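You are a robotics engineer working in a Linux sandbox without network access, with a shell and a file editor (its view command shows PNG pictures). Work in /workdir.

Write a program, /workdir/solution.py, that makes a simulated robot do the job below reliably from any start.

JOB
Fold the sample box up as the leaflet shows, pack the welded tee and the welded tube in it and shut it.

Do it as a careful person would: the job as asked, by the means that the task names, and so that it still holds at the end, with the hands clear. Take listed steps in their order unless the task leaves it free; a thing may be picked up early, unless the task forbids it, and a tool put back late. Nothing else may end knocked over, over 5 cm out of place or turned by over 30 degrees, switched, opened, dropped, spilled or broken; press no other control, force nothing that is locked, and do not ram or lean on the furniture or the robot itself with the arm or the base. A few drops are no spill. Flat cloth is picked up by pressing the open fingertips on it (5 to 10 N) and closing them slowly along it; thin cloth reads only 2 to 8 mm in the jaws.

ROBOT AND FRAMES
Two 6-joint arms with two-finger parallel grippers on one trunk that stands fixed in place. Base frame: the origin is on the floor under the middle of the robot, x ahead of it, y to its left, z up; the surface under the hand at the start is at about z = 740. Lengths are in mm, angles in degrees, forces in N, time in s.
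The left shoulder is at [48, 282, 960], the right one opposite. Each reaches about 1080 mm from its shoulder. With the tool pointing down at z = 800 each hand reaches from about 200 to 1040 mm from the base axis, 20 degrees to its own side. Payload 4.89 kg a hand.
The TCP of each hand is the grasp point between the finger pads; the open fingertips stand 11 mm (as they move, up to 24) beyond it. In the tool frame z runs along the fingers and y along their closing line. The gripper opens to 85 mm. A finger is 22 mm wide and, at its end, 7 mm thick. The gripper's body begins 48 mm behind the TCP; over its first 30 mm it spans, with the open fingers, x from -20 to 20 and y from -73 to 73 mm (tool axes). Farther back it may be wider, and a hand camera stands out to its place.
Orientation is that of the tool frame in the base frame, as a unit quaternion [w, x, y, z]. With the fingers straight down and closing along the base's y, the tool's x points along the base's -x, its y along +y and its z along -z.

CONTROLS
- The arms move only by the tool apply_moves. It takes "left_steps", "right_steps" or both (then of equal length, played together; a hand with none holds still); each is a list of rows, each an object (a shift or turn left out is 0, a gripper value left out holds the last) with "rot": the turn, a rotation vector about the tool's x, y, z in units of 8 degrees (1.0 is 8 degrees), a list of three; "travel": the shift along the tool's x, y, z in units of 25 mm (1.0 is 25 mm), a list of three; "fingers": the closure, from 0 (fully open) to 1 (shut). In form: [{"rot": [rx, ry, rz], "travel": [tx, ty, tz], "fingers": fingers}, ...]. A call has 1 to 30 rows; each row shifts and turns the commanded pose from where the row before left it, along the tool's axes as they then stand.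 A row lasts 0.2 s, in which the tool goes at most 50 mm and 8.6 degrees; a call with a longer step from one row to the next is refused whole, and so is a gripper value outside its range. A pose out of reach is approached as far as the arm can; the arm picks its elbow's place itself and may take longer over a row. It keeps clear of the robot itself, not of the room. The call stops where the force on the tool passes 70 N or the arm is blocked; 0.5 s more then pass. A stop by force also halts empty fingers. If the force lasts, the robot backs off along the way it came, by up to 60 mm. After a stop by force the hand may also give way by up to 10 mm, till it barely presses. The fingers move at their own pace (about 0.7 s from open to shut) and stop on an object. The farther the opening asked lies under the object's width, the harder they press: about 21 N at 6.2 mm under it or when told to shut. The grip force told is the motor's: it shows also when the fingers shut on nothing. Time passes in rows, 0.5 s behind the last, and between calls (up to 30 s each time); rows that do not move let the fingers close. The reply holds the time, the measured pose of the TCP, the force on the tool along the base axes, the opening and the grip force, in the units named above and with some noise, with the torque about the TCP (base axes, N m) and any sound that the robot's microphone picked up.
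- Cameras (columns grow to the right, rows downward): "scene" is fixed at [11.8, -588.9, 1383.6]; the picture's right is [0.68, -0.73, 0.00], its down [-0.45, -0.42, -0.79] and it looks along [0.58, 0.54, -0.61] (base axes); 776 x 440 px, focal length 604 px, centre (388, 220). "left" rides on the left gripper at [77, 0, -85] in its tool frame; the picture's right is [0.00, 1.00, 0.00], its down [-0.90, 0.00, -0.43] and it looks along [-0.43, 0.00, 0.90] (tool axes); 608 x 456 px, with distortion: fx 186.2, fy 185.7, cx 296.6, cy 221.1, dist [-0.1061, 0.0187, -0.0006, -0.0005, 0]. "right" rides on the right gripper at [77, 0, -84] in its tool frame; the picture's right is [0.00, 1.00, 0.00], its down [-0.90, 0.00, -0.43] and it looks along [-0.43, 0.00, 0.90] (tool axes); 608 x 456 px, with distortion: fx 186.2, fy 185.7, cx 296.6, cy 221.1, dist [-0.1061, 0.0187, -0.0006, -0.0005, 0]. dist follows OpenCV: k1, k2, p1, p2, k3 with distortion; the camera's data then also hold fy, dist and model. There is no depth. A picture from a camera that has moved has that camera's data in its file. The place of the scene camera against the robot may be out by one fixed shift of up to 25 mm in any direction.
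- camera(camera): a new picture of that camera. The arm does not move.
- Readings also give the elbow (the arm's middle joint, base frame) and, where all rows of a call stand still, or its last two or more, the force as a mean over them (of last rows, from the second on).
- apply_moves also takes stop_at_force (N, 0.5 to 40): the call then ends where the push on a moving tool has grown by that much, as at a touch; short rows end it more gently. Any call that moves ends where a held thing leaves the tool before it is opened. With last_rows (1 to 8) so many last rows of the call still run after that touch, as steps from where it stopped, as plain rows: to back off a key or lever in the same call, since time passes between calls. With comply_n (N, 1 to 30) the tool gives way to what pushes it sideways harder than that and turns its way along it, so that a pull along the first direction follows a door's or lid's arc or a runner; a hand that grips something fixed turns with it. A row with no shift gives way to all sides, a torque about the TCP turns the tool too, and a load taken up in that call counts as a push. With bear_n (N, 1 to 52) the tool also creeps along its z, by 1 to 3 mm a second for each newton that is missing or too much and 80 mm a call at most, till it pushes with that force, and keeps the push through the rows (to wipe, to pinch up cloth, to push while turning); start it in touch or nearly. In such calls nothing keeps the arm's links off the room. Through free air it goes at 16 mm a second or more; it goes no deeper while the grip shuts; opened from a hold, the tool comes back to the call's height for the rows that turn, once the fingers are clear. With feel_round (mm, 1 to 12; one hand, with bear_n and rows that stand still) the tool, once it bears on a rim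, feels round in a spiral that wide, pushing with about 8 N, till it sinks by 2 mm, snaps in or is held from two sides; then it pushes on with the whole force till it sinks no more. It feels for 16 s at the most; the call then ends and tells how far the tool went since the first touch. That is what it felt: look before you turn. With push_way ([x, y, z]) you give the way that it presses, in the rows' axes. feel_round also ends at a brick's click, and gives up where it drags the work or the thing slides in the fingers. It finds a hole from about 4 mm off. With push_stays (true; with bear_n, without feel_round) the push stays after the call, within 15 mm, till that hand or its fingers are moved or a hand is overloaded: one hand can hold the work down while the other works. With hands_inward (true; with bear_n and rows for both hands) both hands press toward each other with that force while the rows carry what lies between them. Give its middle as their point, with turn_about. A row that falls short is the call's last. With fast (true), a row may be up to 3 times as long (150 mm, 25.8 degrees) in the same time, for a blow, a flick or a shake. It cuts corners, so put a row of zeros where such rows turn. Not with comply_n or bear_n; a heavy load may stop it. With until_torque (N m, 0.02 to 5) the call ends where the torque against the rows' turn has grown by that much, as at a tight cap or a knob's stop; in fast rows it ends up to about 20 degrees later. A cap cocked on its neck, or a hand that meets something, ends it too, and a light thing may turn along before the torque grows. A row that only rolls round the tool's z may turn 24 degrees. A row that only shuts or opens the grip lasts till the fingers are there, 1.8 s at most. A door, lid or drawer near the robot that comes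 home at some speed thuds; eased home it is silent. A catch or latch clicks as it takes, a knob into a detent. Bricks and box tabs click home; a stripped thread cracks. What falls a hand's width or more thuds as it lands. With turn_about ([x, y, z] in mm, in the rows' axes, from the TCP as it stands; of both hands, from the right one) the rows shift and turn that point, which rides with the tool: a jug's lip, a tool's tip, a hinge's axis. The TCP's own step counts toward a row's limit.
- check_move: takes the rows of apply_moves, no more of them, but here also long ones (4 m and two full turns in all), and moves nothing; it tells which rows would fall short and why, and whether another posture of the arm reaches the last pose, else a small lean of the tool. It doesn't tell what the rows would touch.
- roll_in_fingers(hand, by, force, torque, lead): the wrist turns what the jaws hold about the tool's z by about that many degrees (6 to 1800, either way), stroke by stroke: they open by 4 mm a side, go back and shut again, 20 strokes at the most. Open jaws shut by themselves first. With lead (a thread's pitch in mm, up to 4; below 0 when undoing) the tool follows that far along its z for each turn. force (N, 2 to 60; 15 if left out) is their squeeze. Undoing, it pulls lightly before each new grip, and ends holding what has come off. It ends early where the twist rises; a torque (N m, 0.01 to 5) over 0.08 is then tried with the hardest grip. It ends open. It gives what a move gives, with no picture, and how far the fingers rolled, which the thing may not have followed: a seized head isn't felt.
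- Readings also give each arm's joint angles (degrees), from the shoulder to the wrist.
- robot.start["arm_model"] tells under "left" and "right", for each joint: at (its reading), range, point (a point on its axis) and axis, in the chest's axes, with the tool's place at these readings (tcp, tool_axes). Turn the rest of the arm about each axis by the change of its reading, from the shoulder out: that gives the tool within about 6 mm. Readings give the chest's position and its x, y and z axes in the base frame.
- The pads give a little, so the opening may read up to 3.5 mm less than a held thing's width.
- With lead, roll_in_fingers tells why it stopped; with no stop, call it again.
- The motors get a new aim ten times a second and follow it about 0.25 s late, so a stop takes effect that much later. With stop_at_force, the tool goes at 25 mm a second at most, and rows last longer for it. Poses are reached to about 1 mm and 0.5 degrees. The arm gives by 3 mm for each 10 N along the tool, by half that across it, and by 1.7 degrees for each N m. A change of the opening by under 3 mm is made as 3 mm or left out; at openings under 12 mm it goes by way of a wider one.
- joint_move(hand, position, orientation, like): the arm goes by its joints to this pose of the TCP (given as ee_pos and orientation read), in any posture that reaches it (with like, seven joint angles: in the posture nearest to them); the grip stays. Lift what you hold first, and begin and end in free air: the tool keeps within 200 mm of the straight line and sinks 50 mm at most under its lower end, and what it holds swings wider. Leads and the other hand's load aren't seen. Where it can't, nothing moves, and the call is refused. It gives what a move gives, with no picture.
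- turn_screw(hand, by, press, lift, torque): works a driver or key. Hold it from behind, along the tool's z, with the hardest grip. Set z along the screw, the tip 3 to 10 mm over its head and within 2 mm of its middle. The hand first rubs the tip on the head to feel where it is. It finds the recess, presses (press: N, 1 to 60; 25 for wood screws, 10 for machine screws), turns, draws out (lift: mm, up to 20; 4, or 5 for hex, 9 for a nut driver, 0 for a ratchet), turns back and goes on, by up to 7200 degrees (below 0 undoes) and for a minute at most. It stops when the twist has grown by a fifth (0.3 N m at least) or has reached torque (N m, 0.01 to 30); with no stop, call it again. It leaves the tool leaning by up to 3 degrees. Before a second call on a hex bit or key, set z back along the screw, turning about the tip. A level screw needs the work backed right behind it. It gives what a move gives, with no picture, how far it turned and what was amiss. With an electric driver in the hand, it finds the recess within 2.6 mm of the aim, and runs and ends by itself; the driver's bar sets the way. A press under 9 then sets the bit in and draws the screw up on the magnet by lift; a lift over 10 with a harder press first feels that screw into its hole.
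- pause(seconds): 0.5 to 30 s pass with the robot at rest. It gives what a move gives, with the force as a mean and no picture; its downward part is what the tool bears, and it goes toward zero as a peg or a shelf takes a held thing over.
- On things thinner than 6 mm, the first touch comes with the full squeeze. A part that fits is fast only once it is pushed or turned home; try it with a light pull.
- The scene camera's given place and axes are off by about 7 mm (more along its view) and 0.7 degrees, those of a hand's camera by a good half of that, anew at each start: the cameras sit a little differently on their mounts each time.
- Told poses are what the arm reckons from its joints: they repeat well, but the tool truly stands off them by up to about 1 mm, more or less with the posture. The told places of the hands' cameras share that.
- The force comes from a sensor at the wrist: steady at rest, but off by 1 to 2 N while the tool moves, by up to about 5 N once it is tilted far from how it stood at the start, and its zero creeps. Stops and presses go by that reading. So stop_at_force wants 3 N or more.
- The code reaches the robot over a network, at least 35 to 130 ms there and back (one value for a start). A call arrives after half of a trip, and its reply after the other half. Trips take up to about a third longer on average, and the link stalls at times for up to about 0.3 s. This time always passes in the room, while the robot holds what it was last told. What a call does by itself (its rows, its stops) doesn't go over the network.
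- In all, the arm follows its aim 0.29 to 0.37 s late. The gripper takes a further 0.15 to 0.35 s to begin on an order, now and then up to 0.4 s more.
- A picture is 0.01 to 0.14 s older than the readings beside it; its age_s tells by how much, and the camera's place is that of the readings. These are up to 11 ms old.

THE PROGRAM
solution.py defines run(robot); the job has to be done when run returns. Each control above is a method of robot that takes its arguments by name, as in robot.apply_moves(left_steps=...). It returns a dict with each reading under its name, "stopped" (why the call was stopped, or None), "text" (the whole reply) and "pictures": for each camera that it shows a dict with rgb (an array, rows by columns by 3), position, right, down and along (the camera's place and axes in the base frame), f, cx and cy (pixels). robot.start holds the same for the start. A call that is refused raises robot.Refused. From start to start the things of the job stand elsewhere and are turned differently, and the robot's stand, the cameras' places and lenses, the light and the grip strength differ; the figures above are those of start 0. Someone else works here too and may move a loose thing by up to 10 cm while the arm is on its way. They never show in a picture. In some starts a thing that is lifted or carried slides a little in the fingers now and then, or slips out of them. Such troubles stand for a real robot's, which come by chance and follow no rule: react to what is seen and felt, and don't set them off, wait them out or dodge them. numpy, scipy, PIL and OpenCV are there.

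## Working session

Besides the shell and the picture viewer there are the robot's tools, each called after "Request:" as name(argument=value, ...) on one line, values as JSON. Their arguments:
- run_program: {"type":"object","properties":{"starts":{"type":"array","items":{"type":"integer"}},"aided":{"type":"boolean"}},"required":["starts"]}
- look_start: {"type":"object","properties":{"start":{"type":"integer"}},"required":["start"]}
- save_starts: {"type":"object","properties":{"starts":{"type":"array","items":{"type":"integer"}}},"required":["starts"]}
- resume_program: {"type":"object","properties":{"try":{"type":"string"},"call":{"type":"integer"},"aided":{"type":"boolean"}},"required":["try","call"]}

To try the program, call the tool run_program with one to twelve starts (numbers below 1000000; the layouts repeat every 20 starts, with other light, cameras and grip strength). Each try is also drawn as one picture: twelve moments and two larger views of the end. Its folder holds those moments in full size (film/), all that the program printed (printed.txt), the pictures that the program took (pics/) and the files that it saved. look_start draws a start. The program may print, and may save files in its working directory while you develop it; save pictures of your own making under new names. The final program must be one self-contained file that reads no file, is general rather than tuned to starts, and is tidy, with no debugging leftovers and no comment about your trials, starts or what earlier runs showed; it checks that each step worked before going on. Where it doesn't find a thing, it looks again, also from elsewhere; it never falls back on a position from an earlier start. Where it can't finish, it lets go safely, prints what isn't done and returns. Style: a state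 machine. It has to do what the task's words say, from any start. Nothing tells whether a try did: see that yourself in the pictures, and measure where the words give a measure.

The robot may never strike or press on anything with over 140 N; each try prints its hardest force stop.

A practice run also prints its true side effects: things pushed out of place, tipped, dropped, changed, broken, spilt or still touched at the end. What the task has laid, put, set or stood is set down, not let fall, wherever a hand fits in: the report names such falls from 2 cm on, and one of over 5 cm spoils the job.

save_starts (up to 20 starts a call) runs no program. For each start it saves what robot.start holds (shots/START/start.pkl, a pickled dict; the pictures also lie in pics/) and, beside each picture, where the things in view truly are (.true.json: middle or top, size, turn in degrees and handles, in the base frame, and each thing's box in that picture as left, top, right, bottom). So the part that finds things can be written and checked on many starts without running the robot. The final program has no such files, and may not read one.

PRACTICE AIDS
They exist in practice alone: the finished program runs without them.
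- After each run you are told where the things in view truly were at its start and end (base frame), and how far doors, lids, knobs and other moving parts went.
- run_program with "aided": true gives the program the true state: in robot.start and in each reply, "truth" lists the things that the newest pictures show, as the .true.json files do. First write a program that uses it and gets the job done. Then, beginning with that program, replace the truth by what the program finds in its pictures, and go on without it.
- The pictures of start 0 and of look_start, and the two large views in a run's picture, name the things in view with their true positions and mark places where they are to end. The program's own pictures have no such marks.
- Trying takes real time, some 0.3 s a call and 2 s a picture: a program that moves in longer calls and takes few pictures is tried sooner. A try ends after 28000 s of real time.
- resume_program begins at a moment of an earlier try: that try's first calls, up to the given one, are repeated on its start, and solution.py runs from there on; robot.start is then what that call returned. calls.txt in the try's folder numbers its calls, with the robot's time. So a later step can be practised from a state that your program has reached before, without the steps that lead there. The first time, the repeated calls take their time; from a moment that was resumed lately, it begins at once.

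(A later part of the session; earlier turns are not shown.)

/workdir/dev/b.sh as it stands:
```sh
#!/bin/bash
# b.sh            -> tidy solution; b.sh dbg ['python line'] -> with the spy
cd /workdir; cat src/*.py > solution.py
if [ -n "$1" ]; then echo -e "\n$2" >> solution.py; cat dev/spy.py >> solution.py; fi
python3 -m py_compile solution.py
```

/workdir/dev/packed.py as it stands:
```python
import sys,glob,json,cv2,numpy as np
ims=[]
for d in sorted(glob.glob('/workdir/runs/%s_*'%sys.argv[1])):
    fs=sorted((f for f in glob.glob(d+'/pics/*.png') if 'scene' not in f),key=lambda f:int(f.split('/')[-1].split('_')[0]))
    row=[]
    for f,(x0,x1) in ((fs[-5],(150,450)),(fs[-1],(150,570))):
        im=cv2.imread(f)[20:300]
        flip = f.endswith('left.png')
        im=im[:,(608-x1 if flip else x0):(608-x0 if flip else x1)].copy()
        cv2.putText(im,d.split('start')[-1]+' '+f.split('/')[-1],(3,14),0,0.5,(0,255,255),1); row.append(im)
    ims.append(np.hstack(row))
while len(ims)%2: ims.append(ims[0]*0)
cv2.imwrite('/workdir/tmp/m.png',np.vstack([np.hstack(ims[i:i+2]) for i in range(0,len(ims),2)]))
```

```bash
cd /workdir; for r in $(ls -d runs/*_start504 | tail -1); do cut -c1-150 $r/log.txt | sed -n '3,74p'; done
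```

```text
== inner_wall #237 0s
#238 548s crease_front.fly r tip -1 -164 70 F 2 0 0 w0 oF -3 1 40 |  
#239 550s inner_wall.crease_front r tip -1 -90 69 F 2 -1 2 w0 oF -3 1 41 | front=82 inner=20 fe-=89 fe+=88 
#240 557s inner_wall.crease_front r tip -0 -62 54 F -5 -4 24 w0 oF -2 2 40 | front=92 top=58 inner=36 fe-=110 fe+=108 
#241 pause | side-=88 side+=88 top=67 inner=32
#242 571s inner_wall.crease_front r tip -1 -78 70 F 2 -0 0 w0 oF -3 2 41 | front=73 top=43 inner=22 fe-=88 fe+=88 
#243 574s inner_wall.crease_front r tip -1 -153 70 F 2 0 0 w0 oF -3 2 41 | front=52 top=37 inner=18 fe-=86 fe+=86 
#244 575s roll_front.fly r tip 0 -154 54 F 3 1 1 w34 oF -2 1 41 |  
#245 579s inner_wall.roll_front r tip -0 -72 54 F 3 -1 1 w34 oF -2 -0 41 | front=89 top=42 inner=20 fe-=90 fe+=90 
#246 583s inner_wall.roll_front r tip -0 -69 26 F 1 4 2 w34 oF -2 -0 41 | top=94 inner=43 
#247 585s roll_front.grip r tip -0 -71 25 F 1 0 3 w26 oF -2 -0 41 | side+=90 top=97 inner=49 
#248 587s inner_wall.roll_front r tip -0 -71 13 F 2 1 -0 w26 oF -3 -0 41 | inner=58 ['stopped in row 5 (right hand): the held thing left the tool; the
#249 589s inner_wall.roll_front r tip 0 -72 11 F 1 2 4 w25 oF -2 -1 41 | inner=61 
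#250 591s roll_front.grip r tip 0 -78 12 F -1 -11 10 w9 oF -2 1 41 | front=90 top=70 inner=110 
#251 593s inner_wall.roll_front r tip 0 -78 12 F -1 -2 8 w9 oF -2 0 41 |  
#252 596s inner_wall.roll_front r tip 0 -78 12 F 3 0 -1 w9 oF -3 0 41 |  
#253 598s roll_front.grip r tip 0 -79 13 F 0 -0 0 w30 oF -2 0 41 | top=75 inner=104 
#254 599s roll_front.fly r tip 0 -79 103 F 0 -0 -0 w30 oF -2 1 41 | @572,-6,741/2/0 
#254 TROUBLE NOSEAT clicks 0
#255 pause | 
#256 602s retreat.grip r tip -0 -79 105 F 0 -0 0 w44 oF -2 0 41 |  
#257 604s back_off.retreat r tip -1 -78 155 F 0 -0 0 w44 oF -2 0 41 |  
#258 605s retreat.fly r tip -0 -78 169 F 0 -0 -0 w44 oF -2 0 41 |  
#259 606s back_off.release l tip -3 14 10 F 0 -1 -0 w67 oF 0 -0 -0 | @571,-6,741/2/0 ['stopped in row 4 (left hand): the held thing left the tool; the
#260 608s back_off.release l tip 1 14 27 F 0 -1 -1 w67 oF 0 -0 -0 |  
#261 609s release.fly l tip 0 14 118 F -0 -1 -0 w67 oF 0 -0 -0 |  
#262 614s hop.fly l tip 43 299 261 F -1 -1 0 w85 oF -0 -0 -0 |  
#263 618s hop.fly r tip 19 -301 261 F 0 0 0 w85 oF -1 -1 -0 |  
== inner_wall #263 618s
#264 620s hop.fly r tip 24 -151 170 F 0 -0 0 w85 oF -1 -1 0 |  
#265 620s look F q0.79 569,-6/2.0 x-1.6 y+0.3 yaw-0.0 front=91(90) top=87(76) inner=92(102)
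#266 624s hop.fly l tip 37 149 170 F -1 -1 0 w85 oF 0 -0 0 |  
#267 624s look B q0.89 571,-7/2.0 x-0.3 y-0.6 yaw+0.0 front=91(90) top=90(76) inner=92(102)
#268 629s hold.fly l tip -0 15 71 F 0 -1 -1 w68 oF 0 -0 0 |  
#269 632s hold.touch l tip -0 16 10 F -0 -0 0 w68 oF 0 -0 0 |  ['stopped in row 14 (left hand): the force on the tool changed by as muc']
#270 635s hold.bear l tip 1 16 9 F -3 1 40 w71 oF 0 -0 0 |  
#271 635s look F q0.78 570,-6/2.0 x-1.5 y+0.2 yaw+0.0 front=90(90) top=89(77) inner=92(102)
#272 638s crease_front.fly r tip -1 -165 69 F 2 0 0 w0 oF -4 1 42 |  
#273 640s inner_wall.crease_front r tip -1 -90 69 F 2 -0 0 w0 oF -4 1 42 | top=77 
#274 647s inner_wall.crease_front r tip -1 -61 48 F 2 4 10 w0 oF -4 1 41 | top=81 inner=98 ['heard: click, click']
#275 pause | 
#276 661s inner_wall.crease_front r tip -1 -79 70 F 2 1 -0 w0 oF -4 1 42 | @572,-6,741/2/0 
#277 664s inner_wall.crease_front r tip -2 -153 70 F 2 1 -0 w0 oF -4 1 42 |  
#278 666s roll_front.fly r tip -1 -154 54 F 3 1 0 w34 oF -3 -1 41 |  
#279 666s roll_front.fly r tip -1 -152 53 F 3 1 0 w34 oF -3 -1 42 |  
#280 670s inner_wall.roll_front r tip -1 -71 53 F 3 0 0 w34 oF -3 -1 41 |  
#281 674s inner_wall.roll_front r tip -0 -70 24 F 0 0 -0 w34 oF -3 -1 41 |  
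#282 676s roll_front.grip r tip -1 -70 23 F -0 -1 -1 w26 oF -3 -1 41 |  
#283 679s inner_wall.roll_front r tip -0 -73 9 F 0 -0 0 w26 oF -3 -1 41 |  
#284 681s roll_front.grip r tip -1 -78 9 F -1 -13 3 w10 oF -3 0 41 |  
#285 683s inner_wall.roll_front r tip -1 -78 8 F -0 -2 0 w9 oF -3 1 41 |  
#286 686s inner_wall.roll_front r tip -1 -78 9 F 1 -2 -8 w9 oF -3 0 41 |  
#287 688s roll_front.grip r tip -0 -78 10 F -0 -0 0 w30 oF -3 0 41 |  
#288 690s roll_front.fly r tip -1 -78 102 F 0 0 -0 w30 oF -3 0 41 |  
#289 691s seat_front.fly r tip -0 -75 57 F 0 -0 0 w0 oF -3 0 41 |  
#290 692s seat_front.bear r tip -0 -75 51 F -4 -0 19 w0 oF -2 -0 40 | top=87 inner=92 
#291 pause | 
#292 705s fold.seat_front r tip 0 -76 62 F 1 0 -0 w0 oF -3 -0 41 |  
#293 706s seat_front.fly r tip 0 -77 102 F 1 0 -0 w0 oF -3 -0 41 |  
#294 707s seat_front.fly r tip -1 -76 110 F 0 -0 -0 w0 oF -3 -0 41 |  
#295 708s hop.fly r tip 27 -151 170 F 1 0 0 w85 oF -3 0 41 |  
#296 708s look F q0.72 571,-5/2.1 x-1.0 y+0.6 yaw+0.1 front=90(89) top=87(87) inner=92(92)
== back_wall #296 708s
end #296 708s x=572 y=-6 yaw=2 side-=90 side+=90 front=89 back=0 top=87 inner=92 lid=-0 flap=0 wing-=0 wing+=0 fe-=90 fe+=90 be-=82 be+=82
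```

```bash
cd /workdir; dev/b.sh; awk 'length>130' solution.py; cp -r src tmp/src_085; cp solution.py tmp/final_085.py; md5sum solution.py; python3 dev/packed.py 071
```

```text
4d8537b90777c780869cfd7017339628  solution.py
```

Request:
run_program(starts=[600,601,602,603,604,605,606,607,608,609])

```text
start 600: the program ran to its end; ended at 1067 s after 458 calls; force stops 0; side effects: none; picture: runs/085_start600/film.png
truly, at the start (base frame, mm): sample box middle [448.0, -33.0, 741.0], turned -20.0 degrees; welded tee middle [546.0, -344.0, 750.0], turned -30.0 degrees; sample box inside top [448.0, -31.0, 743.0], turned -20.0 degrees; welded tube middle [487.0, 327.0, 750.0], turned -147.0 degrees; sample box right lid wing middle [619.0, 130.0, 741.0], turned to 0.0 degrees (shut 90.0, open 0.0); sample box right front ear middle [521.0, -173.0, 741.0], turned to -0.0 degrees (shut 90.0, open 0.0); sample box lid flap middle [550.0, 253.0, 741.0], turned to 0.0 degrees (shut 90.0, open 0.0); leaflet middle [754.0, -13.0, 873.0], turned -89.0 degrees; sample box lid middle [518.0, 162.0, 741.0], turned to 0.0 degrees (shut 90.0, open 0.0); sample box wall top middle [403.0, -159.0, 741.0], turned to -0.0 degrees (shut 90.0, open 0.0); sample box inner wall middle [393.0, -185.0, 741.0], turned to 0.0 degrees (shut 90.0, open 0.0); sample box front wall middle [412.0, -133.0, 741.0], turned to -0.0 degrees (shut 90.0, open 0.0); sample box right side middle [557.0, -72.0, 741.0], turned to 0.0 degrees (shut 90.0, open 0.0); sample box right back ear middle [593.0, 28.0, 741.0], turned to 0.0 degrees (shut 90.0, open 0.0); sample box back wall middle [484.0, 67.0, 741.0], turned to -0.0 degrees (shut 90.0, open 0.0); sample box left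 lid wing middle [419.0, 201.0, 741.0], turned to 0.0 degrees (shut 90.0, open 0.0)
truly, at the end (base frame, mm): sample box inside top [474.0, -29.0, 743.0], turned -1.0 degrees; sample box wall top middle [473.0, -109.0, 791.0], turned to 85.2 degrees (shut 90.0, open 0.0); sample box front wall middle [473.0, -112.0, 766.0], turned to 89.4 degrees (shut 90.0, open 0.0); sample box inner wall middle [473.0, -105.0, 767.0], turned to 94.0 degrees (shut 90.0, open 0.0); sample box lid flap middle [473.0, -101.0, 766.0], turned to 85.7 degrees (shut 90.0, open 0.0); sample box lid middle [475.0, -23.0, 788.0], turned to 94.0 degrees (shut 90.0, open 0.0); sample box right side middle [566.0, -32.0, 766.0], turned to 89.5 degrees (shut 90.0, open 0.0); sample box left lid wing middle [392.0, -25.0, 770.0], turned to 102.6 degrees (shut 90.0, open 0.0); sample box left side middle [383.0, -29.0, 766.0], turned to 89.5 degrees (shut 90.0, open 0.0); sample box back wall middle [476.0, 52.0, 766.0], turned to 87.6 degrees (shut 90.0, open 0.0); leaflet middle [754.0, -13.0, 873.0], turned -89.0 degrees; yellow plug middle [493.0, 626.0, 748.0], turned -90.0 degrees
truly, parts that move: sample box right lid wing turns from 90 (shut) to 0 (open) degrees: 0 at the start, -0.1 to 172 on the way, 102.5 at the end; sample box right front ear turns from 90 (shut) to 0 (open) degrees: -0 at the start, -62.8 to 155.8 on the way, 89.6 at the end; sample box lid flap turns from 90 (shut) to 0 (open) degrees: 0 at the start, -2.5 to 97.6 on the way, 85.7 at the end; sample box lid turns from 90 (shut) to 0 (open) degrees: 0 at the start, -0.3 to 94 on the way, 94 at the end; sample box wall top turns from 90 (shut) to 0 (open) degrees: -0 at the start, -0 to 98.1 on the way, 85.2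 at the end; sample box inner wall turns from 90 (shut) to 0 (open) degrees: 0 at the start, -3.6 to 109.4 on the way, 94 at the end; sample box front wall turns from 90 (shut) to 0 (open) degrees: -0 at the start, -0.2 to 90.8 on the way, 89.4 at the end; sample box right side turns from 90 (shut) to 0 (open) degrees: 0 at the start, 0 to 155.9 on the way, 89.5 at the end
Could not pack the tee and the tube: the tube is no longer where it was seen.
The box is folded, packed and shut.

start 601: the program ran to its end; ended at 1074 s after 444 calls; force stops 0; side effects: none; picture: runs/085_start601/film.png
truly, at the start (base frame, mm): sample box middle [491.0, 70.0, 741.0], turned 0.0 degrees; welded tee middle [471.0, -298.0, 750.0], turned 55.0 degrees; sample box inside top [491.0, 72.0, 743.0], turned 0.0 degrees; welded tube middle [393.0, 436.0, 750.0], turned -96.0 degrees; sample box lid flap middle [489.0, 374.0, 741.0], turned to 0.0 degrees (shut 90.0, open 0.0); sample box lid middle [490.0, 278.0, 741.0], turned to 0.0 degrees (shut 90.0, open 0.0); sample box right lid wing middle [596.0, 281.0, 741.0], turned to 0.0 degrees (shut 90.0, open 0.0); sample box right front ear middle [608.0, -36.0, 741.0], turned to -0.0 degrees (shut 90.0, open 0.0); sample box left lid wing middle [384.0, 280.0, 741.0], turned to 0.0 degrees (shut 90.0, open 0.0); sample box back wall middle [490.0, 177.0, 741.0], turned to -0.0 degrees (shut 90.0, open 0.0); sample box right back ear middle [606.0, 177.0, 741.0], turned to 0.0 degrees (shut 90.0, open 0.0); sample box inner wall middle [492.0, -91.0, 741.0], turned to 0.0 degrees (shut 90.0, open 0.0); sample box wall top middle [492.0, -64.0, 741.0], turned to -0.0 degrees (shut 90.0, open 0.0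); leaflet middle [762.0, 90.0, 873.0], turned -91.0 degrees; sample box front wall middle [492.0, -36.0, 741.0], turned to -0.0 degrees (shut 90.0, open 0.0); sample box left back ear middle [374.0, 175.0, 741.0], turned to 0.0 degrees (shut 90.0, open 0.0)
truly, at the end (base frame, mm): sample box middle [477.0, 1.0, 741.0], turned -1.0 degrees; sample box inside top [477.0, 3.0, 743.0], turned -1.0 degrees; sample box wall top middle [476.0, -77.0, 791.0], turned to 87.8 degrees (shut 90.0, open 0.0); sample box front wall middle [476.0, -80.0, 766.0], turned to 89.4 degrees (shut 90.0, open 0.0); sample box inner wall middle [476.0, -73.0, 767.0], turned to 91.3 degrees (shut 90.0, open 0.0); sample box lid flap middle [476.0, -69.0, 766.0], turned to 85.8 degrees (shut 90.0, open 0.0); sample box lid middle [477.0, 8.0, 788.0], turned to 93.9 degrees (shut 90.0, open 0.0); sample box right side middle [569.0, 0.0, 766.0], turned to 89.5 degrees (shut 90.0, open 0.0); sample box left lid wing middle [395.0, 7.0, 770.0], turned to 102.8 degrees (shut 90.0, open 0.0); sample box left side middle [386.0, 3.0, 766.0], turned to 89.5 degrees (shut 90.0, open 0.0); sample box back wall middle [479.0, 84.0, 766.0], turned to 87.6 degrees (shut 90.0, open 0.0); leaflet middle [762.0, 90.0, 873.0], turned -91.0 degrees
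truly, parts that move: sample box lid flap turns from 90 (shut) to 0 (open) degrees: 0 at the start, -4.8 to 100.9 on the way, 85.8 at the end; sample box lid turns from 90 (shut) to 0 (open) degrees: 0 at the start, -0.3 to 93.9 on the way, 93.9 at the end; sample box right lid wing turns from 90 (shut) to 0 (open) degrees: 0 at the start, 0 to 172 on the way, 102.6 at the end; sample box right front ear turns from 90 (shut) to 0 (open) degrees: -0 at the start, -65.5 to 155.5 on the way, 89.6 at the end; sample box left lid wing turns from 90 (shut) to 0 (open) degrees: 0 at the start, -0.2 to 172 on the way, 102.8 at the end; sample box back wall turns from 90 (shut) to 0 (open) degrees: -0 at the start, -0 to 90.5 on the way, 87.6 at the end; sample box right back ear turns from 90 (shut) to 0 (open) degrees: 0 at the start, -65.5 to 158 on the way, 89.5 at the end; sample box inner wall turns from 90 (shut) to 0 (open) degrees: 0 at the start, -3.9 to 110.1 on the way, 91.3 at the end
Could not make room for the folding: the right hand was stopped (stopped in row 8 (right hand): the held thing left the tool; the commanded pose is now the measured one).
The box is folded, packed and shut.

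start 602: the program ran to its end; ended at 1024 s after 428 calls; force stops 0; side effects: none; picture: runs/085_start602/film.png
truly, at the start (base frame, mm): sample box middle [408.0, 65.0, 741.0], turned 5.0 degrees; welded tee middle [607.0, -299.0, 750.0], turned -19.0 degrees; sample box inside top [408.0, 67.0, 743.0], turned 5.0 degrees; welded tube middle [490.0, 498.0, 750.0], turned 15.0 degrees; leaflet middle [720.0, 46.0, 873.0], turned -92.0 degrees; sample box right lid wing middle [495.0, 284.0, 741.0], turned to 0.0 degrees (shut 90.0, open 0.0); sample box right front ear middle [533.0, -32.0, 741.0], turned to -0.0 degrees (shut 90.0, open 0.0); sample box inner wall middle [422.0, -96.0, 741.0], turned to 0.0 degrees (shut 90.0, open 0.0); sample box lid flap middle [381.0, 368.0, 741.0], turned to 0.0 degrees (shut 90.0, open 0.0); sample box wall top middle [420.0, -69.0, 741.0], turned to -0.0 degrees (shut 90.0, open 0.0); yellow plug middle [443.0, 676.0, 748.0], turned -90.0 degrees; sample box front wall middle [417.0, -41.0, 741.0], turned to -0.0 degrees (shut 90.0, open 0.0); sample box right side middle [524.0, 75.0, 741.0], turned to 0.0 degrees (shut 90.0, open 0.0); sample box right back ear middle [514.0, 180.0, 741.0], turned to 0.0 degrees (shut 90.0, open 0.0); sample box lid middle [390.0, 271.0, 741.0], turned to 0.0 degrees (shut 90.0, open 0.0)
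truly, at the end (base frame, mm): sample box middle [428.0, 5.0, 741.0], turned 0.0 degrees; sample box inside top [428.0, 7.0, 743.0], turned 0.0 degrees; sample box wall top middle [428.0, -74.0, 791.0], turned to 89.2 degrees (shut 90.0, open 0.0); sample box front wall middle [428.0, -77.0, 766.0], turned to 89.4 degrees (shut 90.0, open 0.0); sample box inner wall middle [428.0, -70.0, 766.0], turned to 90.0 degrees (shut 90.0, open 0.0); sample box lid flap middle [428.0, -65.0, 766.0], turned to 85.8 degrees (shut 90.0, open 0.0); sample box lid middle [427.0, 12.0, 788.0], turned to 93.9 degrees (shut 90.0, open 0.0); sample box right side middle [519.0, 6.0, 766.0], turned to 89.5 degrees (shut 90.0, open 0.0); sample box left lid wing middle [345.0, 9.0, 770.0], turned to 102.6 degrees (shut 90.0, open 0.0); sample box left side middle [336.0, 4.0, 766.0], turned to 89.5 degrees (shut 90.0, open 0.0); sample box back wall middle [427.0, 88.0, 766.0], turned to 87.6 degrees (shut 90.0, open 0.0); leaflet middle [720.0, 46.0, 873.0], turned -92.0 degrees
truly, parts that move: sample box right lid wing turns from 90 (shut) to 0 (open) degrees: 0 at the start, 0 to 172 on the way, 102.6 at the end; sample box right front ear turns from 90 (shut) to 0 (open) degrees: -0 at the start, -68.5 to 157.1 on the way, 89.6 at the end; sample box inner wall turns from 90 (shut) to 0 (open) degrees: 0 at the start, -4.3 to 110.1 on the way, 90 at the end; sample box lid flap turns from 90 (shut) to 0 (open) degrees: 0 at the start, -3.3 to 99.7 on the way, 85.8 at the end; sample box wall top turns from 90 (shut) to 0 (open) degrees: -0 at the start, -0 to 98.2 on the way, 89.2 at the end; sample box front wall turns from 90 (shut) to 0 (open) degrees: -0 at the start, -0.2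 to 91.4 on the way, 89.4 at the end; sample box right side turns from 90 (shut) to 0 (open) degrees: 0 at the start, 0 to 157.7 on the way, 89.5 at the end; sample box right back ear turns from 90 (shut) to 0 (open) degrees: 0 at the start, -68.4 to 156.5 on the way, 89.4 at the end
The box is folded, packed and shut.

start 603: the program ran to its end; ended at 1129 s after 461 calls; force stops 0; side effects: none; picture: runs/085_start603/film.png
truly, at the start (base frame, mm): sample box middle [468.0, -41.0, 741.0], turned 17.0 degrees; welded tee middle [327.0, -296.0, 750.0], turned 152.0 degrees; sample box inside top [468.0, -40.0, 743.0], turned 17.0 degrees; welded tube middle [574.0, 280.0, 750.0], turned 84.0 degrees; leaflet middle [727.0, 2.0, 873.0], turned -89.0 degrees; sample box right lid wing middle [509.0, 191.0, 741.0], turned to 0.0 degrees (shut 90.0, open 0.0); sample box right back ear middle [549.0, 93.0, 742.0], turned to 0.0 degrees (shut 90.0, open 0.0); sample box right side middle [580.0, -8.0, 741.0], turned to 0.0 degrees (shut 90.0, open 0.0); sample box lid middle [408.0, 157.0, 741.0], turned to 0.0 degrees (shut 90.0, open 0.0); sample box inner wall middle [515.0, -196.0, 741.0], turned to -0.0 degrees (shut 90.0, open 0.0); sample box back wall middle [438.0, 60.0, 741.0], turned to -0.0 degrees (shut 90.0, open 0.0); sample box wall top middle [507.0, -170.0, 741.0], turned to -0.0 degrees (shut 90.0, open 0.0); sample box lid flap middle [381.0, 249.0, 742.0], turned to 0.0 degrees (shut 90.0, open 0.0); sample box front wall middle [499.0, -143.0, 741.0], turned to -0.0 degrees (shut 90.0, open 0.0); sample box right front ear middle [610.0, -111.0, 741.0], turned to -0.0 degrees (shut 90.0, open 0.0); sample box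 left front ear middle [388.0, -178.0, 742.0], turned to 0.0 degrees (shut 90.0, open 0.0)
truly, at the end (base frame, mm): sample box inside top [424.0, -33.0, 743.0], turned 2.0 degrees; sample box wall top middle [427.0, -113.0, 791.0], turned to 88.7 degrees (shut 90.0, open 0.0); sample box front wall middle [428.0, -116.0, 766.0], turned to 89.4 degrees (shut 90.0, open 0.0); sample box inner wall middle [427.0, -109.0, 767.0], turned to 90.5 degrees (shut 90.0, open 0.0); sample box lid flap middle [427.0, -105.0, 766.0], turned to 85.6 degrees (shut 90.0, open 0.0); sample box lid middle [424.0, -28.0, 788.0], turned to 94.1 degrees (shut 90.0, open 0.0); sample box right side middle [516.0, -31.0, 766.0], turned to 89.5 degrees (shut 90.0, open 0.0); sample box left lid wing middle [341.0, -33.0, 770.0], turned to 102.5 degrees (shut 90.0, open 0.0); sample box left side middle [333.0, -38.0, 766.0], turned to 89.5 degrees (shut 90.0, open 0.0); sample box back wall middle [421.0, 48.0, 766.0], turned to 87.6 degrees (shut 90.0, open 0.0); leaflet middle [727.0, 2.0, 873.0], turned -89.0 degrees; yellow plug middle [443.0, 626.0, 748.0], turned -90.0 degrees
truly, parts that move: sample box right lid wing turns from 90 (shut) to 0 (open) degrees: 0 at the start, -0.1 to 172 on the way, 102.5 at the end; sample box right back ear turns from 90 (shut) to 0 (open) degrees: 0 at the start, -68.6 to 156.8 on the way, 89.4 at the end; sample box right side turns from 90 (shut) to 0 (open) degrees: 0 at the start, 0 to 157.7 on the way, 89.5 at the end; sample box lid turns from 90 (shut) to 0 (open) degrees: 0 at the start, -0.3 to 94.1 on the way, 94.1 at the end; sample box inner wall turns from 90 (shut) to 0 (open) degrees: -0 at the start, -6.5 to 108.8 on the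 way, 90.5 at the end; sample box back wall turns from 90 (shut) to 0 (open) degrees: -0 at the start, -0 to 90.5 on the way, 87.6 at the end; sample box wall top turns from 90 (shut) to 0 (open) degrees: -0 at the start, -0 to 98.7 on the way, 88.7 at the end; sample box lid flap turns from 90 (shut) to 0 (open) degrees: 0 at the start, -4.8 to 99.4 on the way, 85.6 at the end
The box is folded, packed and shut.

start 604: the program ran to its end; ended at 1125 s after 464 calls; force stops 0; side effects: none; picture: runs/085_start604/film.png
truly, at the start (base frame, mm): sample box middle [600.0, -7.0, 741.0], turned 16.0 degrees; welded tee middle [682.0, -359.0, 750.0], turned 163.0 degrees; sample box inside top [600.0, -5.0, 743.0], turned 16.0 degrees; welded tube middle [712.0, 364.0, 750.0], turned -1.0 degrees; sample box inner wall middle [645.0, -162.0, 741.0], turned to 0.0 degrees (shut 90.0, open 0.0); sample box wall top middle [637.0, -136.0, 741.0], turned to -0.0 degrees (shut 90.0, open 0.0); sample box front wall middle [630.0, -109.0, 741.0], turned to -0.0 degrees (shut 90.0, open 0.0); sample box left front ear middle [518.0, -142.0, 741.0], turned to -0.0 degrees (shut 90.0, open 0.0); sample box right front ear middle [741.0, -78.0, 741.0], turned to -0.0 degrees (shut 90.0, open 0.0); sample box right lid wing middle [644.0, 225.0, 741.0], turned to 0.0 degrees (shut 90.0, open 0.0); sample box lid flap middle [516.0, 285.0, 741.0], turned to 0.0 degrees (shut 90.0, open 0.0); sample box lid middle [543.0, 192.0, 741.0], turned to 0.0 degrees (shut 90.0, open 0.0); leaflet middle [864.0, -8.0, 873.0], turned -85.0 degrees; sample box right back ear middle [683.0, 127.0, 741.0], turned to 0.0 degrees (shut 90.0, open 0.0); sample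 box left side middle [489.0, -39.0, 741.0], turned to 0.0 degrees (shut 90.0, open 0.0); sample box right side middle [712.0, 25.0, 741.0], turned to 0.0 degrees (shut 90.0, open 0.0)
truly, at the end (base frame, mm): sample box inside top [577.0, -8.0, 743.0], turned 2.0 degrees; sample box wall top middle [579.0, -88.0, 791.0], turned to 86.6 degrees (shut 90.0, open 0.0); sample box front wall middle [579.0, -91.0, 766.0], turned to 89.4 degrees (shut 90.0, open 0.0); sample box inner wall middle [579.0, -84.0, 767.0], turned to 92.5 degrees (shut 90.0, open 0.0); sample box lid flap middle [579.0, -80.0, 766.0], turned to 85.6 degrees (shut 90.0, open 0.0); sample box lid middle [576.0, -3.0, 788.0], turned to 94.1 degrees (shut 90.0, open 0.0); sample box right side middle [668.0, -7.0, 766.0], turned to 89.5 degrees (shut 90.0, open 0.0); sample box left lid wing middle [494.0, -8.0, 770.0], turned to 102.5 degrees (shut 90.0, open 0.0); sample box left side middle [485.0, -12.0, 766.0], turned to 89.5 degrees (shut 90.0, open 0.0); sample box back wall middle [574.0, 73.0, 766.0], turned to 87.6 degrees (shut 90.0, open 0.0); leaflet middle [864.0, -8.0, 873.0], turned -85.0 degrees; yellow plug middle [593.0, 626.0, 748.0], turned -90.0 degrees
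truly, parts that move: sample box inner wall turns from 90 (shut) to 0 (open) degrees: 0 at the start, -1.6 to 108.3 on the way, 92.5 at the end; sample box wall top turns from 90 (shut) to 0 (open) degrees: -0 at the start, -0 to 97.4 on the way, 86.6 at the end; sample box front wall turns from 90 (shut) to 0 (open) degrees: -0 at the start, -0.3 to 91.4 on the way, 89.4 at the end; sample box left front ear turns from 90 (shut) to 0 (open) degrees: -0 at the start, -67.6 to 157.8 on the way, 89.6 at the end; sample box right front ear turns from 90 (shut) to 0 (open) degrees: -0 at the start, -67.3 to 159.2 on the way, 89.6 at the end; sample box right lid wing turns from 90 (shut) to 0 (open) degrees: 0 at the start, 0 to 172 on the way, 102.6 at the end; sample box lid flap turns from 90 (shut) to 0 (open) degrees: 0 at the start, -6.6 to 98.2 on the way, 85.6 at the end; sample box lid turns from 90 (shut) to 0 (open) degrees: 0 at the start, -0.3 to 94.1 on the way, 94.1 at the end
Could not pack the tee and the tube: the right hand was stopped (stopped in row 18 (right hand): the held thing left the tool; the commanded pose is now the measured one).
The box is folded, packed and shut.

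start 605: the program ran to its end; ended at 1216 s after 493 calls; force stops 0; side effects: none; picture: runs/085_start605/film.png
truly, at the start (base frame, mm): sample box middle [491.0, -98.0, 741.0], turned 26.0 degrees; welded tee middle [602.0, -387.0, 750.0], turned 39.0 degrees; sample box inside top [490.0, -97.0, 743.0], turned 26.0 degrees; welded tube middle [509.0, 312.0, 750.0], turned 152.0 degrees; sample box inner wall middle [562.0, -243.0, 741.0], turned to -0.0 degrees (shut 90.0, open 0.0); sample box wall top middle [550.0, -218.0, 741.0], turned to -0.0 degrees (shut 90.0, open 0.0); sample box right lid wing middle [493.0, 137.0, 741.0], turned to 0.0 degrees (shut 90.0, open 0.0); sample box front wall middle [538.0, -193.0, 741.0], turned to -0.0 degrees (shut 90.0, open 0.0); sample box right back ear middle [549.0, 48.0, 741.0], turned to 0.0 degrees (shut 90.0, open 0.0); sample box right front ear middle [643.0, -143.0, 741.0], turned to -0.0 degrees (shut 90.0, open 0.0); sample box lid middle [400.0, 88.0, 741.0], turned to 0.0 degrees (shut 90.0, open 0.0); leaflet middle [822.0, -89.0, 873.0], turned -90.0 degrees; sample box left front ear middle [434.0, -246.0, 741.0], turned to -0.0 degrees (shut 90.0, open 0.0); sample box back wall middle [444.0, -3.0, 741.0], turned to -0.0 degrees (shut 90.0, open 0.0); sample box lid flap middle [357.0, 175.0, 741.0], turned to 0.0 degrees (shut 90.0, open 0.0); sample box right side middle [595.0, -47.0, 741.0], turned to 0.0 degrees (shut 90.0, open 0.0)
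truly, at the end (base frame, mm): sample box middle [527.0, -38.0, 741.0], turned 0.0 degrees; sample box inside top [527.0, -37.0, 743.0], turned 0.0 degrees; sample box wall top middle [527.0, -117.0, 790.0], turned to 90.7 degrees (shut 90.0, open 0.0); sample box front wall middle [527.0, -120.0, 766.0], turned to 89.4 degrees (shut 90.0, open 0.0); sample box inner wall middle [527.0, -113.0, 766.0], turned to 88.5 degrees (shut 90.0, open 0.0); sample box lid flap middle [527.0, -109.0, 766.0], turned to 85.8 degrees (shut 90.0, open 0.0); sample box lid middle [527.0, -31.0, 788.0], turned to 93.9 degrees (shut 90.0, open 0.0); sample box right side middle [618.0, -38.0, 766.0], turned to 89.5 degrees (shut 90.0, open 0.0); sample box left lid wing middle [444.0, -35.0, 770.0], turned to 102.5 degrees (shut 90.0, open 0.0); sample box left side middle [435.0, -39.0, 766.0], turned to 89.5 degrees (shut 90.0, open 0.0); sample box back wall middle [526.0, 44.0, 766.0], turned to 87.6 degrees (shut 90.0, open 0.0); leaflet middle [822.0, -89.0, 873.0], turned -90.0 degrees; yellow plug middle [543.0, 577.0, 748.0], turned -90.0 degrees
truly, parts that move: sample box inner wall turns from 90 (shut) to 0 (open) degrees: -0 at the start, -4.6 to 110.1 on the way, 88.5 at the end; sample box wall top turns from 90 (shut) to 0 (open) degrees: -0 at the start, -0 to 98.4 on the way, 90.7 at the end; sample box right lid wing turns from 90 (shut) to 0 (open) degrees: 0 at the start, 0 to 172 on the way, 102.7 at the end; sample box front wall turns from 90 (shut) to 0 (open) degrees: -0 at the start, -0.2 to 90.9 on the way, 89.4 at the end; sample box right back ear turns from 90 (shut) to 0 (open) degrees: 0 at the start, -68.2 to 154.9 on the way, 89.4 at the end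; sample box right front ear turns from 90 (shut) to 0 (open) degrees: -0 at the start, -68.2 to 156.7 on the way, 89.6 at the end; sample box lid turns from 90 (shut) to 0 (open) degrees: 0 at the start, -0.3 to 93.9 on the way, 93.9 at the end; sample box left front ear turns from 90 (shut) to 0 (open) degrees: -0 at the start, -66.4 to 160.6 on the way, 89.6 at the end
Could not make room for the folding: the right hand was stopped (stopped in row 4 (right hand): the held thing left the tool; the commanded pose is now the measured one).
The box is folded, packed and shut.

start 606: the program ran to its end; ended at 1086 s after 426 calls; force stops 0; side effects: none; picture: runs/085_start606/film.png
truly, at the start (base frame, mm): sample box middle [478.0, -121.0, 741.0], turned 3.0 degrees; welded tee middle [617.0, -493.0, 750.0], turned -148.0 degrees; sample box inside top [478.0, -120.0, 743.0], turned 3.0 degrees; welded tube middle [467.0, 309.0, 750.0], turned 88.0 degrees; sample box right lid wing middle [572.0, 94.0, 741.0], turned to 0.0 degrees (shut 90.0, open 0.0); sample box right back ear middle [588.0, -10.0, 741.0], turned to 0.0 degrees (shut 90.0, open 0.0); leaflet middle [759.0, -122.0, 873.0], turned -90.0 degrees; sample box inner wall middle [486.0, -283.0, 741.0], turned to 0.0 degrees (shut 90.0, open 0.0); sample box wall top middle [485.0, -255.0, 741.0], turned to -0.0 degrees (shut 90.0, open 0.0); sample box front wall middle [483.0, -228.0, 741.0], turned to -0.0 degrees (shut 90.0, open 0.0); sample box lid middle [467.0, 86.0, 741.0], turned to 0.0 degrees (shut 90.0, open 0.0); sample box right front ear middle [599.0, -223.0, 741.0], turned to -0.0 degrees (shut 90.0, open 0.0); sample box back wall middle [472.0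, -15.0, 741.0], turned to -0.0 degrees (shut 90.0, open 0.0); sample box lid flap middle [462.0, 182.0, 741.0], turned to 0.0 degrees (shut 90.0, open 0.0); sample box right side middle [594.0, -115.0, 741.0], turned to 0.0 degrees (shut 90.0, open 0.0); sample box left front ear middle [367.0, -235.0, 741.0], turned to -0.0 degrees (shut 90.0, open 0.0)
truly, at the end (base frame, mm): sample box inside top [475.0, -36.0, 743.0], turned 1.0 degrees; sample box wall top middle [477.0, -116.0, 791.0], turned to 86.5 degrees (shut 90.0, open 0.0); sample box front wall middle [477.0, -120.0, 766.0], turned to 89.4 degrees (shut 90.0, open 0.0); sample box inner wall middle [476.0, -112.0, 767.0], turned to 92.6 degrees (shut 90.0, open 0.0); sample box lid flap middle [476.0, -108.0, 767.0], turned to 85.9 degrees (shut 90.0, open 0.0); sample box lid middle [475.0, -31.0, 789.0], turned to 93.8 degrees (shut 90.0, open 0.0); sample box right side middle [567.0, -36.0, 766.0], turned to 89.5 degrees (shut 90.0, open 0.0); sample box left lid wing middle [392.0, -35.0, 770.0], turned to 102.1 degrees (shut 90.0, open 0.0); sample box left side middle [384.0, -39.0, 766.0], turned to 89.5 degrees (shut 90.0, open 0.0); leaflet middle [759.0, -122.0, 873.0], turned -90.0 degrees; sample box back wall middle [474.0, 45.0, 766.0], turned to 87.6 degrees (shut 90.0, open 0.0); yellow plug middle [493.0, 527.0, 748.0], turned -90.0 degrees
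truly, parts that move: sample box right lid wing turns from 90 (shut) to 0 (open) degrees: 0 at the start, 0 to 172 on the way, 102.5 at the end; sample box right back ear turns from 90 (shut) to 0 (open) degrees: 0 at the start, -66 to 157.2 on the way, 89.3 at the end; sample box inner wall turns from 90 (shut) to 0 (open) degrees: 0 at the start, -3.7 to 108.8 on the way, 92.6 at the end; sample box wall top turns from 90 (shut) to 0 (open) degrees: -0 at the start, -0 to 98.7 on the way, 86.5 at the end; sample box front wall turns from 90 (shut) to 0 (open) degrees: -0 at the start, -0.2 to 90.7 on the way, 89.4 at the end; sample box lid turns from 90 (shut) to 0 (open) degrees: 0 at the start, -0.3 to 93.8 on the way, 93.8 at the end; sample box right front ear turns from 90 (shut) to 0 (open) degrees: -0 at the start, -66 to 156.7 on the way, 89.6 at the end; sample box back wall turns from 90 (shut) to 0 (open) degrees: -0 at the start, -0 to 90.5 on the way, 87.6 at the end
The box is folded, packed and shut.

start 607: the program ran to its end; ended at 1222 s after 512 calls; force stops 0; side effects: none; picture: runs/085_start607/film.png
truly, at the start (base frame, mm): sample box middle [576.0, -132.0, 741.0], turned 7.0 degrees; welded tee middle [535.0, -410.0, 750.0], turned 77.0 degrees; sample box inside top [576.0, -130.0, 743.0], turned 7.0 degrees; welded tube middle [510.0, 354.0, 750.0], turned -9.0 degrees; sample box inner wall middle [596.0, -292.0, 741.0], turned to 0.0 degrees (shut 90.0, open 0.0); sample box wall top middle [593.0, -265.0, 741.0], turned to -0.0 degrees (shut 90.0, open 0.0); sample box left front ear middle [474.0, -253.0, 741.0], turned to -0.0 degrees (shut 90.0, open 0.0); sample box front wall middle [589.0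, -237.0, 741.0], turned to -0.0 degrees (shut 90.0, open 0.0); sample box left side middle [460.0, -146.0, 741.0], turned to 0.0 degrees (shut 90.0, open 0.0); sample box right front ear middle [704.0, -224.0, 741.0], turned to -0.0 degrees (shut 90.0, open 0.0); sample box lid middle [549.0, 74.0, 741.0], turned to 0.0 degrees (shut 90.0, open 0.0); sample box right lid wing middle [654.0, 90.0, 741.0], turned to 0.0 degrees (shut 90.0, open 0.0); sample box lid flap middle [537.0, 170.0, 741.0], turned to 0.0 degrees (shut 90.0, open 0.0); sample box back wall middle [562.0, -26.0, 741.0], turned to -0.0 degrees (shut 90.0, open 0.0); sample box right side middle [691.0, -117.0, 741.0], turned to 0.0 degrees (shut 90.0, open 0.0); sample box left lid wing middle [444.0, 64.0, 741.0], turned to 0.0 degrees (shut 90.0, open 0.0)
truly, at the end (base frame, mm): sample box inside top [529.0, -33.0, 743.0], turned -1.0 degrees; sample box wall top middle [527.0, -114.0, 791.0], turned to 89.8 degrees (shut 90.0, open 0.0); sample box front wall middle [527.0, -117.0, 766.0], turned to 89.4 degrees (shut 90.0, open 0.0); sample box inner wall middle [527.0, -110.0, 766.0], turned to 89.4 degrees (shut 90.0, open 0.0); sample box lid flap middle [527.0, -105.0, 767.0], turned to 85.9 degrees (shut 90.0, open 0.0); sample box lid middle [529.0, -28.0, 789.0], turned to 93.8 degrees (shut 90.0, open 0.0); sample box right side middle [620.0, -37.0, 766.0], turned to 89.5 degrees (shut 90.0, open 0.0); sample box left lid wing middle [446.0, -29.0, 770.0], turned to 102.4 degrees (shut 90.0, open 0.0); sample box left side middle [437.0, -33.0, 766.0], turned to 89.5 degrees (shut 90.0, open 0.0); sample box back wall middle [530.0, 48.0, 766.0], turned to 87.6 degrees (shut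 90.0, open 0.0); leaflet middle [821.0, -49.0, 873.0], turned -89.0 degrees; yellow plug middle [543.0, 577.0, 748.0], turned -90.0 degrees
truly, parts that move: sample box inner wall turns from 90 (shut) to 0 (open) degrees: 0 at the start, -3.4 to 109 on the way, 89.4 at the end; sample box wall top turns from 90 (shut) to 0 (open) degrees: -0 at the start, -0 to 98.6 on the way, 89.8 at the end; sample box left front ear turns from 90 (shut) to 0 (open) degrees: -0 at the start, -68.6 to 156.5 on the way, 89.6 at the end; sample box front wall turns from 90 (shut) to 0 (open) degrees: -0 at the start, -0.2 to 90.8 on the way, 89.4 at the end; sample box left side turns from 90 (shut) to 0 (open) degrees: 0 at the start, 0 to 157.7 on the way, 89.5 at the end; sample box right front ear turns from 90 (shut) to 0 (open) degrees: -0 at the start, -63.3 to 157.8 on the way, 89.6 at the end; sample box lid turns from 90 (shut) to 0 (open) degrees: 0 at the start, -0.3 to 93.8 on the way, 93.8 at the end; sample box right lid wing turns from 90 (shut) to 0 (open) degrees: 0 at the start, -0.1 to 172 on the way, 102.5 at the end
Could not make room for the folding: the left hand was stopped (stopped in row 4 (left hand): the held thing left the tool; the commanded pose is now the measured one).
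Could not pack the tee and the tube: the right hand was stopped (stopped in row 11 (right hand): the held thing left the tool; the commanded pose is now the measured one).
The box is folded, packed and shut.

start 608: the program ran to its end; ended at 1148 s after 479 calls; force stops 0; side effects: none; picture: runs/085_start608/film.png
truly, at the start (base frame, mm): sample box middle [575.0, -95.0, 741.0], turned -12.0 degrees; welded tee middle [609.0, -363.0, 750.0], turned -34.0 degrees; sample box inside top [575.0, -94.0, 743.0], turned -12.0 degrees; welded tube middle [590.0, 335.0, 750.0], turned 25.0 degrees; sample box right front ear middle [666.0, -224.0, 741.0], turned to -0.0 degrees (shut 90.0, open 0.0); sample box inner wall middle [542.0, -253.0, 741.0], turned to 0.0 degrees (shut 90.0, open 0.0); sample box wall top middle [547.0, -227.0, 741.0], turned to -0.0 degrees (shut 90.0, open 0.0); sample box front wall middle [553.0, -199.0, 741.0], turned to -0.0 degrees (shut 90.0, open 0.0); sample box left lid wing middle [515.0, 132.0, 741.0], turned to 0.0 degrees (shut 90.0, open 0.0); sample box right side middle [689.0, -119.0, 741.0], turned to 0.0 degrees (shut 90.0, open 0.0); sample box lid middle [618.0, 108.0, 741.0], turned to 0.0 degrees (shut 90.0, open 0.0); sample box lid flap middle [638.0, 202.0, 741.0], turned to 0.0 degrees (shut 90.0, open 0.0); sample box left back ear middle [483.0, 32.0, 741.0], turned to 0.0 degrees (shut 90.0, open 0.0); sample box back wall middle [597.0, 9.0, 741.0], turned to -0.0 degrees (shut 90.0, open 0.0); leaflet middle [872.0, -38.0, 873.0], turned -88.0 degrees; sample box left front ear middle [439.0, -176.0, 741.0], turned to -0.0 degrees (shut 90.0, open 0.0)
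truly, at the end (base frame, mm): sample box middle [579.0, -36.0, 741.0], turned -3.0 degrees; sample box inside top [579.0, -35.0, 743.0], turned -3.0 degrees; sample box wall top middle [575.0, -115.0, 791.0], turned to 86.4 degrees (shut 90.0, open 0.0); sample box front wall middle [575.0, -118.0, 766.0], turned to 89.4 degrees (shut 90.0, open 0.0); sample box inner wall middle [575.0, -111.0, 767.0], turned to 92.7 degrees (shut 90.0, open 0.0); sample box lid flap middle [575.0, -106.0, 767.0], turned to 85.9 degrees (shut 90.0, open 0.0); sample box lid middle [579.0, -29.0, 789.0], turned to 93.8 degrees (shut 90.0, open 0.0); sample box right side middle [670.0, -41.0, 766.0], turned to 89.5 degrees (shut 90.0, open 0.0); sample box left lid wing middle [496.0, -28.0, 770.0], turned to 102.5 degrees (shut 90.0, open 0.0); sample box left side middle [487.0, -31.0, 766.0], turned to 89.5 degrees (shut 90.0, open 0.0); sample box back wall middle [583.0, 46.0, 766.0], turned to 87.6 degrees (shut 90.0, open 0.0); leaflet middle [872.0, -38.0, 873.0], turned -88.0 degrees; yellow plug middle [593.0, 626.0, 748.0], turned -90.0 degrees
truly, parts that move: sample box right front ear turns from 90 (shut) to 0 (open) degrees: -0 at the start, -61.8 to 154.4 on the way, 89.6 at the end; sample box inner wall turns from 90 (shut) to 0 (open) degrees: 0 at the start, 0 to 108.3 on the way, 92.7 at the end; sample box wall top turns from 90 (shut) to 0 (open) degrees: -0 at the start, -0 to 97.3 on the way, 86.4 at the end; sample box front wall turns from 90 (shut) to 0 (open) degrees: -0 at the start, -0.3 to 91.3 on the way, 89.4 at the end; sample box left lid wing turns from 90 (shut) to 0 (open) degrees: 0 at the start, 0 to 172 on the way, 102.5 at the end;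 sample box right side turns from 90 (shut) to 0 (open) degrees: 0 at the start, 0 to 155.6 on the way, 89.5 at the end; sample box lid turns from 90 (shut) to 0 (open) degrees: 0 at the start, -0.3 to 93.8 on the way, 93.8 at the end; sample box lid flap turns from 90 (shut) to 0 (open) degrees: 0 at the start, -6.1 to 98.8 on the way, 85.9 at the end
Could not pack the tee and the tube: the tube is no longer where it was seen.
The box is folded, packed and shut.

start 609: the program ran to its end; ended at 1137 s after 467 calls; force stops 0; side effects: none; picture: runs/085_start609/film.png
truly, at the start (base frame, mm): sample box middle [527.0, -54.0, 741.0], turned -15.0 degrees; welded tee middle [608.0, -318.0, 750.0], turned -58.0 degrees; sample box inside top [528.0, -53.0, 743.0], turned -15.0 degrees; welded tube middle [560.0, 356.0, 750.0], turned 169.0 degrees; sample box lid flap middle [606.0, 239.0, 741.0], turned to 0.0 degrees (shut 90.0, open 0.0); sample box lid middle [581.0, 146.0, 741.0], turned to 0.0 degrees (shut 90.0, open 0.0); sample box right lid wing middle [684.0, 121.0, 741.0], turned to 0.0 degrees (shut 90.0, open 0.0); sample box left lid wing middle [480.0, 177.0, 741.0], turned to 0.0 degrees (shut 90.0, open 0.0); sample box back wall middle [555.0, 48.0, 741.0], turned to -0.0 degrees (shut 90.0, open 0.0); sample box inner wall middle [485.0, -210.0, 741.0], turned to 0.0 degrees (shut 90.0, open 0.0); sample box wall top middle [492.0, -184.0, 741.0], turned to -0.0 degrees (shut 90.0, open 0.0); sample box right front ear middle [611.0, -188.0, 741.0], turned to -0.0 degrees (shut 90.0, open 0.0); sample box front wall middle [500.0, -157.0, 741.0], turned to -0.0 degrees (shut 90.0, open 0.0); sample box right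 back ear middle [667.0, 18.0, 741.0], turned to 0.0 degrees (shut 90.0, open 0.0); sample box left back ear middle [443.0, 78.0, 741.0], turned to 0.0 degrees (shut 90.0, open 0.0); sample box right side middle [639.0, -84.0, 741.0], turned to 0.0 degrees (shut 90.0, open 0.0)
truly, at the end (base frame, mm): sample box inside top [527.0, -36.0, 743.0], turned -2.0 degrees; sample box wall top middle [525.0, -116.0, 790.0], turned to 90.7 degrees (shut 90.0, open 0.0); sample box front wall middle [525.0, -120.0, 766.0], turned to 89.4 degrees (shut 90.0, open 0.0); sample box inner wall middle [525.0, -113.0, 766.0], turned to 88.5 degrees (shut 90.0, open 0.0); sample box lid flap middle [525.0, -108.0, 766.0], turned to 85.8 degrees (shut 90.0, open 0.0); sample box lid middle [528.0, -31.0, 788.0], turned to 93.9 degrees (shut 90.0, open 0.0); sample box right side middle [619.0, -41.0, 766.0], turned to 89.5 degrees (shut 90.0, open 0.0); sample box left lid wing middle [445.0, -31.0, 770.0], turned to 102.6 degrees (shut 90.0, open 0.0); sample box left side middle [436.0, -35.0, 766.0], turned to 89.5 degrees (shut 90.0, open 0.0); sample box back wall middle [530.0, 45.0, 766.0], turned to 87.6 degrees (shut 90.0, open 0.0); leaflet middle [818.0, -102.0, 873.0], turned -86.0 degrees; yellow plug middle [543.0, 576.0, 748.0], turned -90.0 degrees
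truly, parts that move: sample box lid flap turns from 90 (shut) to 0 (open) degrees: 0 at the start, -3.4 to 98.2 on the way, 85.8 at the end; sample box lid turns from 90 (shut) to 0 (open) degrees: 0 at the start, -0.3 to 93.9 on the way, 93.9 at the end; sample box right lid wing turns from 90 (shut) to 0 (open) degrees: 0 at the start, 0 to 172 on the way, 102.6 at the end; sample box left lid wing turns from 90 (shut) to 0 (open) degrees: 0 at the start, -0.1 to 172 on the way, 102.6 at the end; sample box back wall turns from 90 (shut) to 0 (open) degrees: -0 at the start, -0 to 90.1 on the way, 87.6 at the end; sample box inner wall turns from 90 (shut) to 0 (open) degrees: 0 at the start, -4.1 to 108.9 on the way, 88.5 at the end; sample box wall top turns from 90 (shut) to 0 (open) degrees: -0 at the start, -0 to 98.5 on the way, 90.7 at the end; sample box right front ear turns from 90 (shut) to 0 (open) degrees: -0 at the start, -68.1 to 155.2 on the way, 89.6 at the end
The box is folded, packed and shut.
```

```bash
cd /workdir; cp tmp/m.png tmp/m071.png; cat dev/packed.py; python3 dev/packed.py 085
```

```text
import sys,glob,json,cv2,numpy as np
ims=[]
for d in sorted(glob.glob('/workdir/runs/%s_*'%sys.argv[1])):
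    fs=sorted((f for f in glob.glob(d+'/pics/*.png') if 'scene' not in f),key=lambda f:int(f.split('/')[-1].split('_')[0]))
    row=[]
    for f,(x0,x1) in ((fs[-5],(150,450)),(fs[-1],(150,570))):
        im=cv2.imread(f)[20:300]
        flip = f.endswith('left.png')
        im=im[:,(608-x1 if flip else x0):(608-x0 if flip else x1)].copy()
        cv2.putText(im,d.split('start')[-1]+' '+f.split('/')[-1],(3,14),0,0.5,(0,255,255),1); row.append(im)
    ims.append(np.hstack(row))
while len(ims)%2: ims.append(ims[0]*0)
cv2.imwrite('/workdir/tmp/m.png',np.vstack([np.hstack(ims[i:i+2]) for i in range(0,len(ims),2)]))
```

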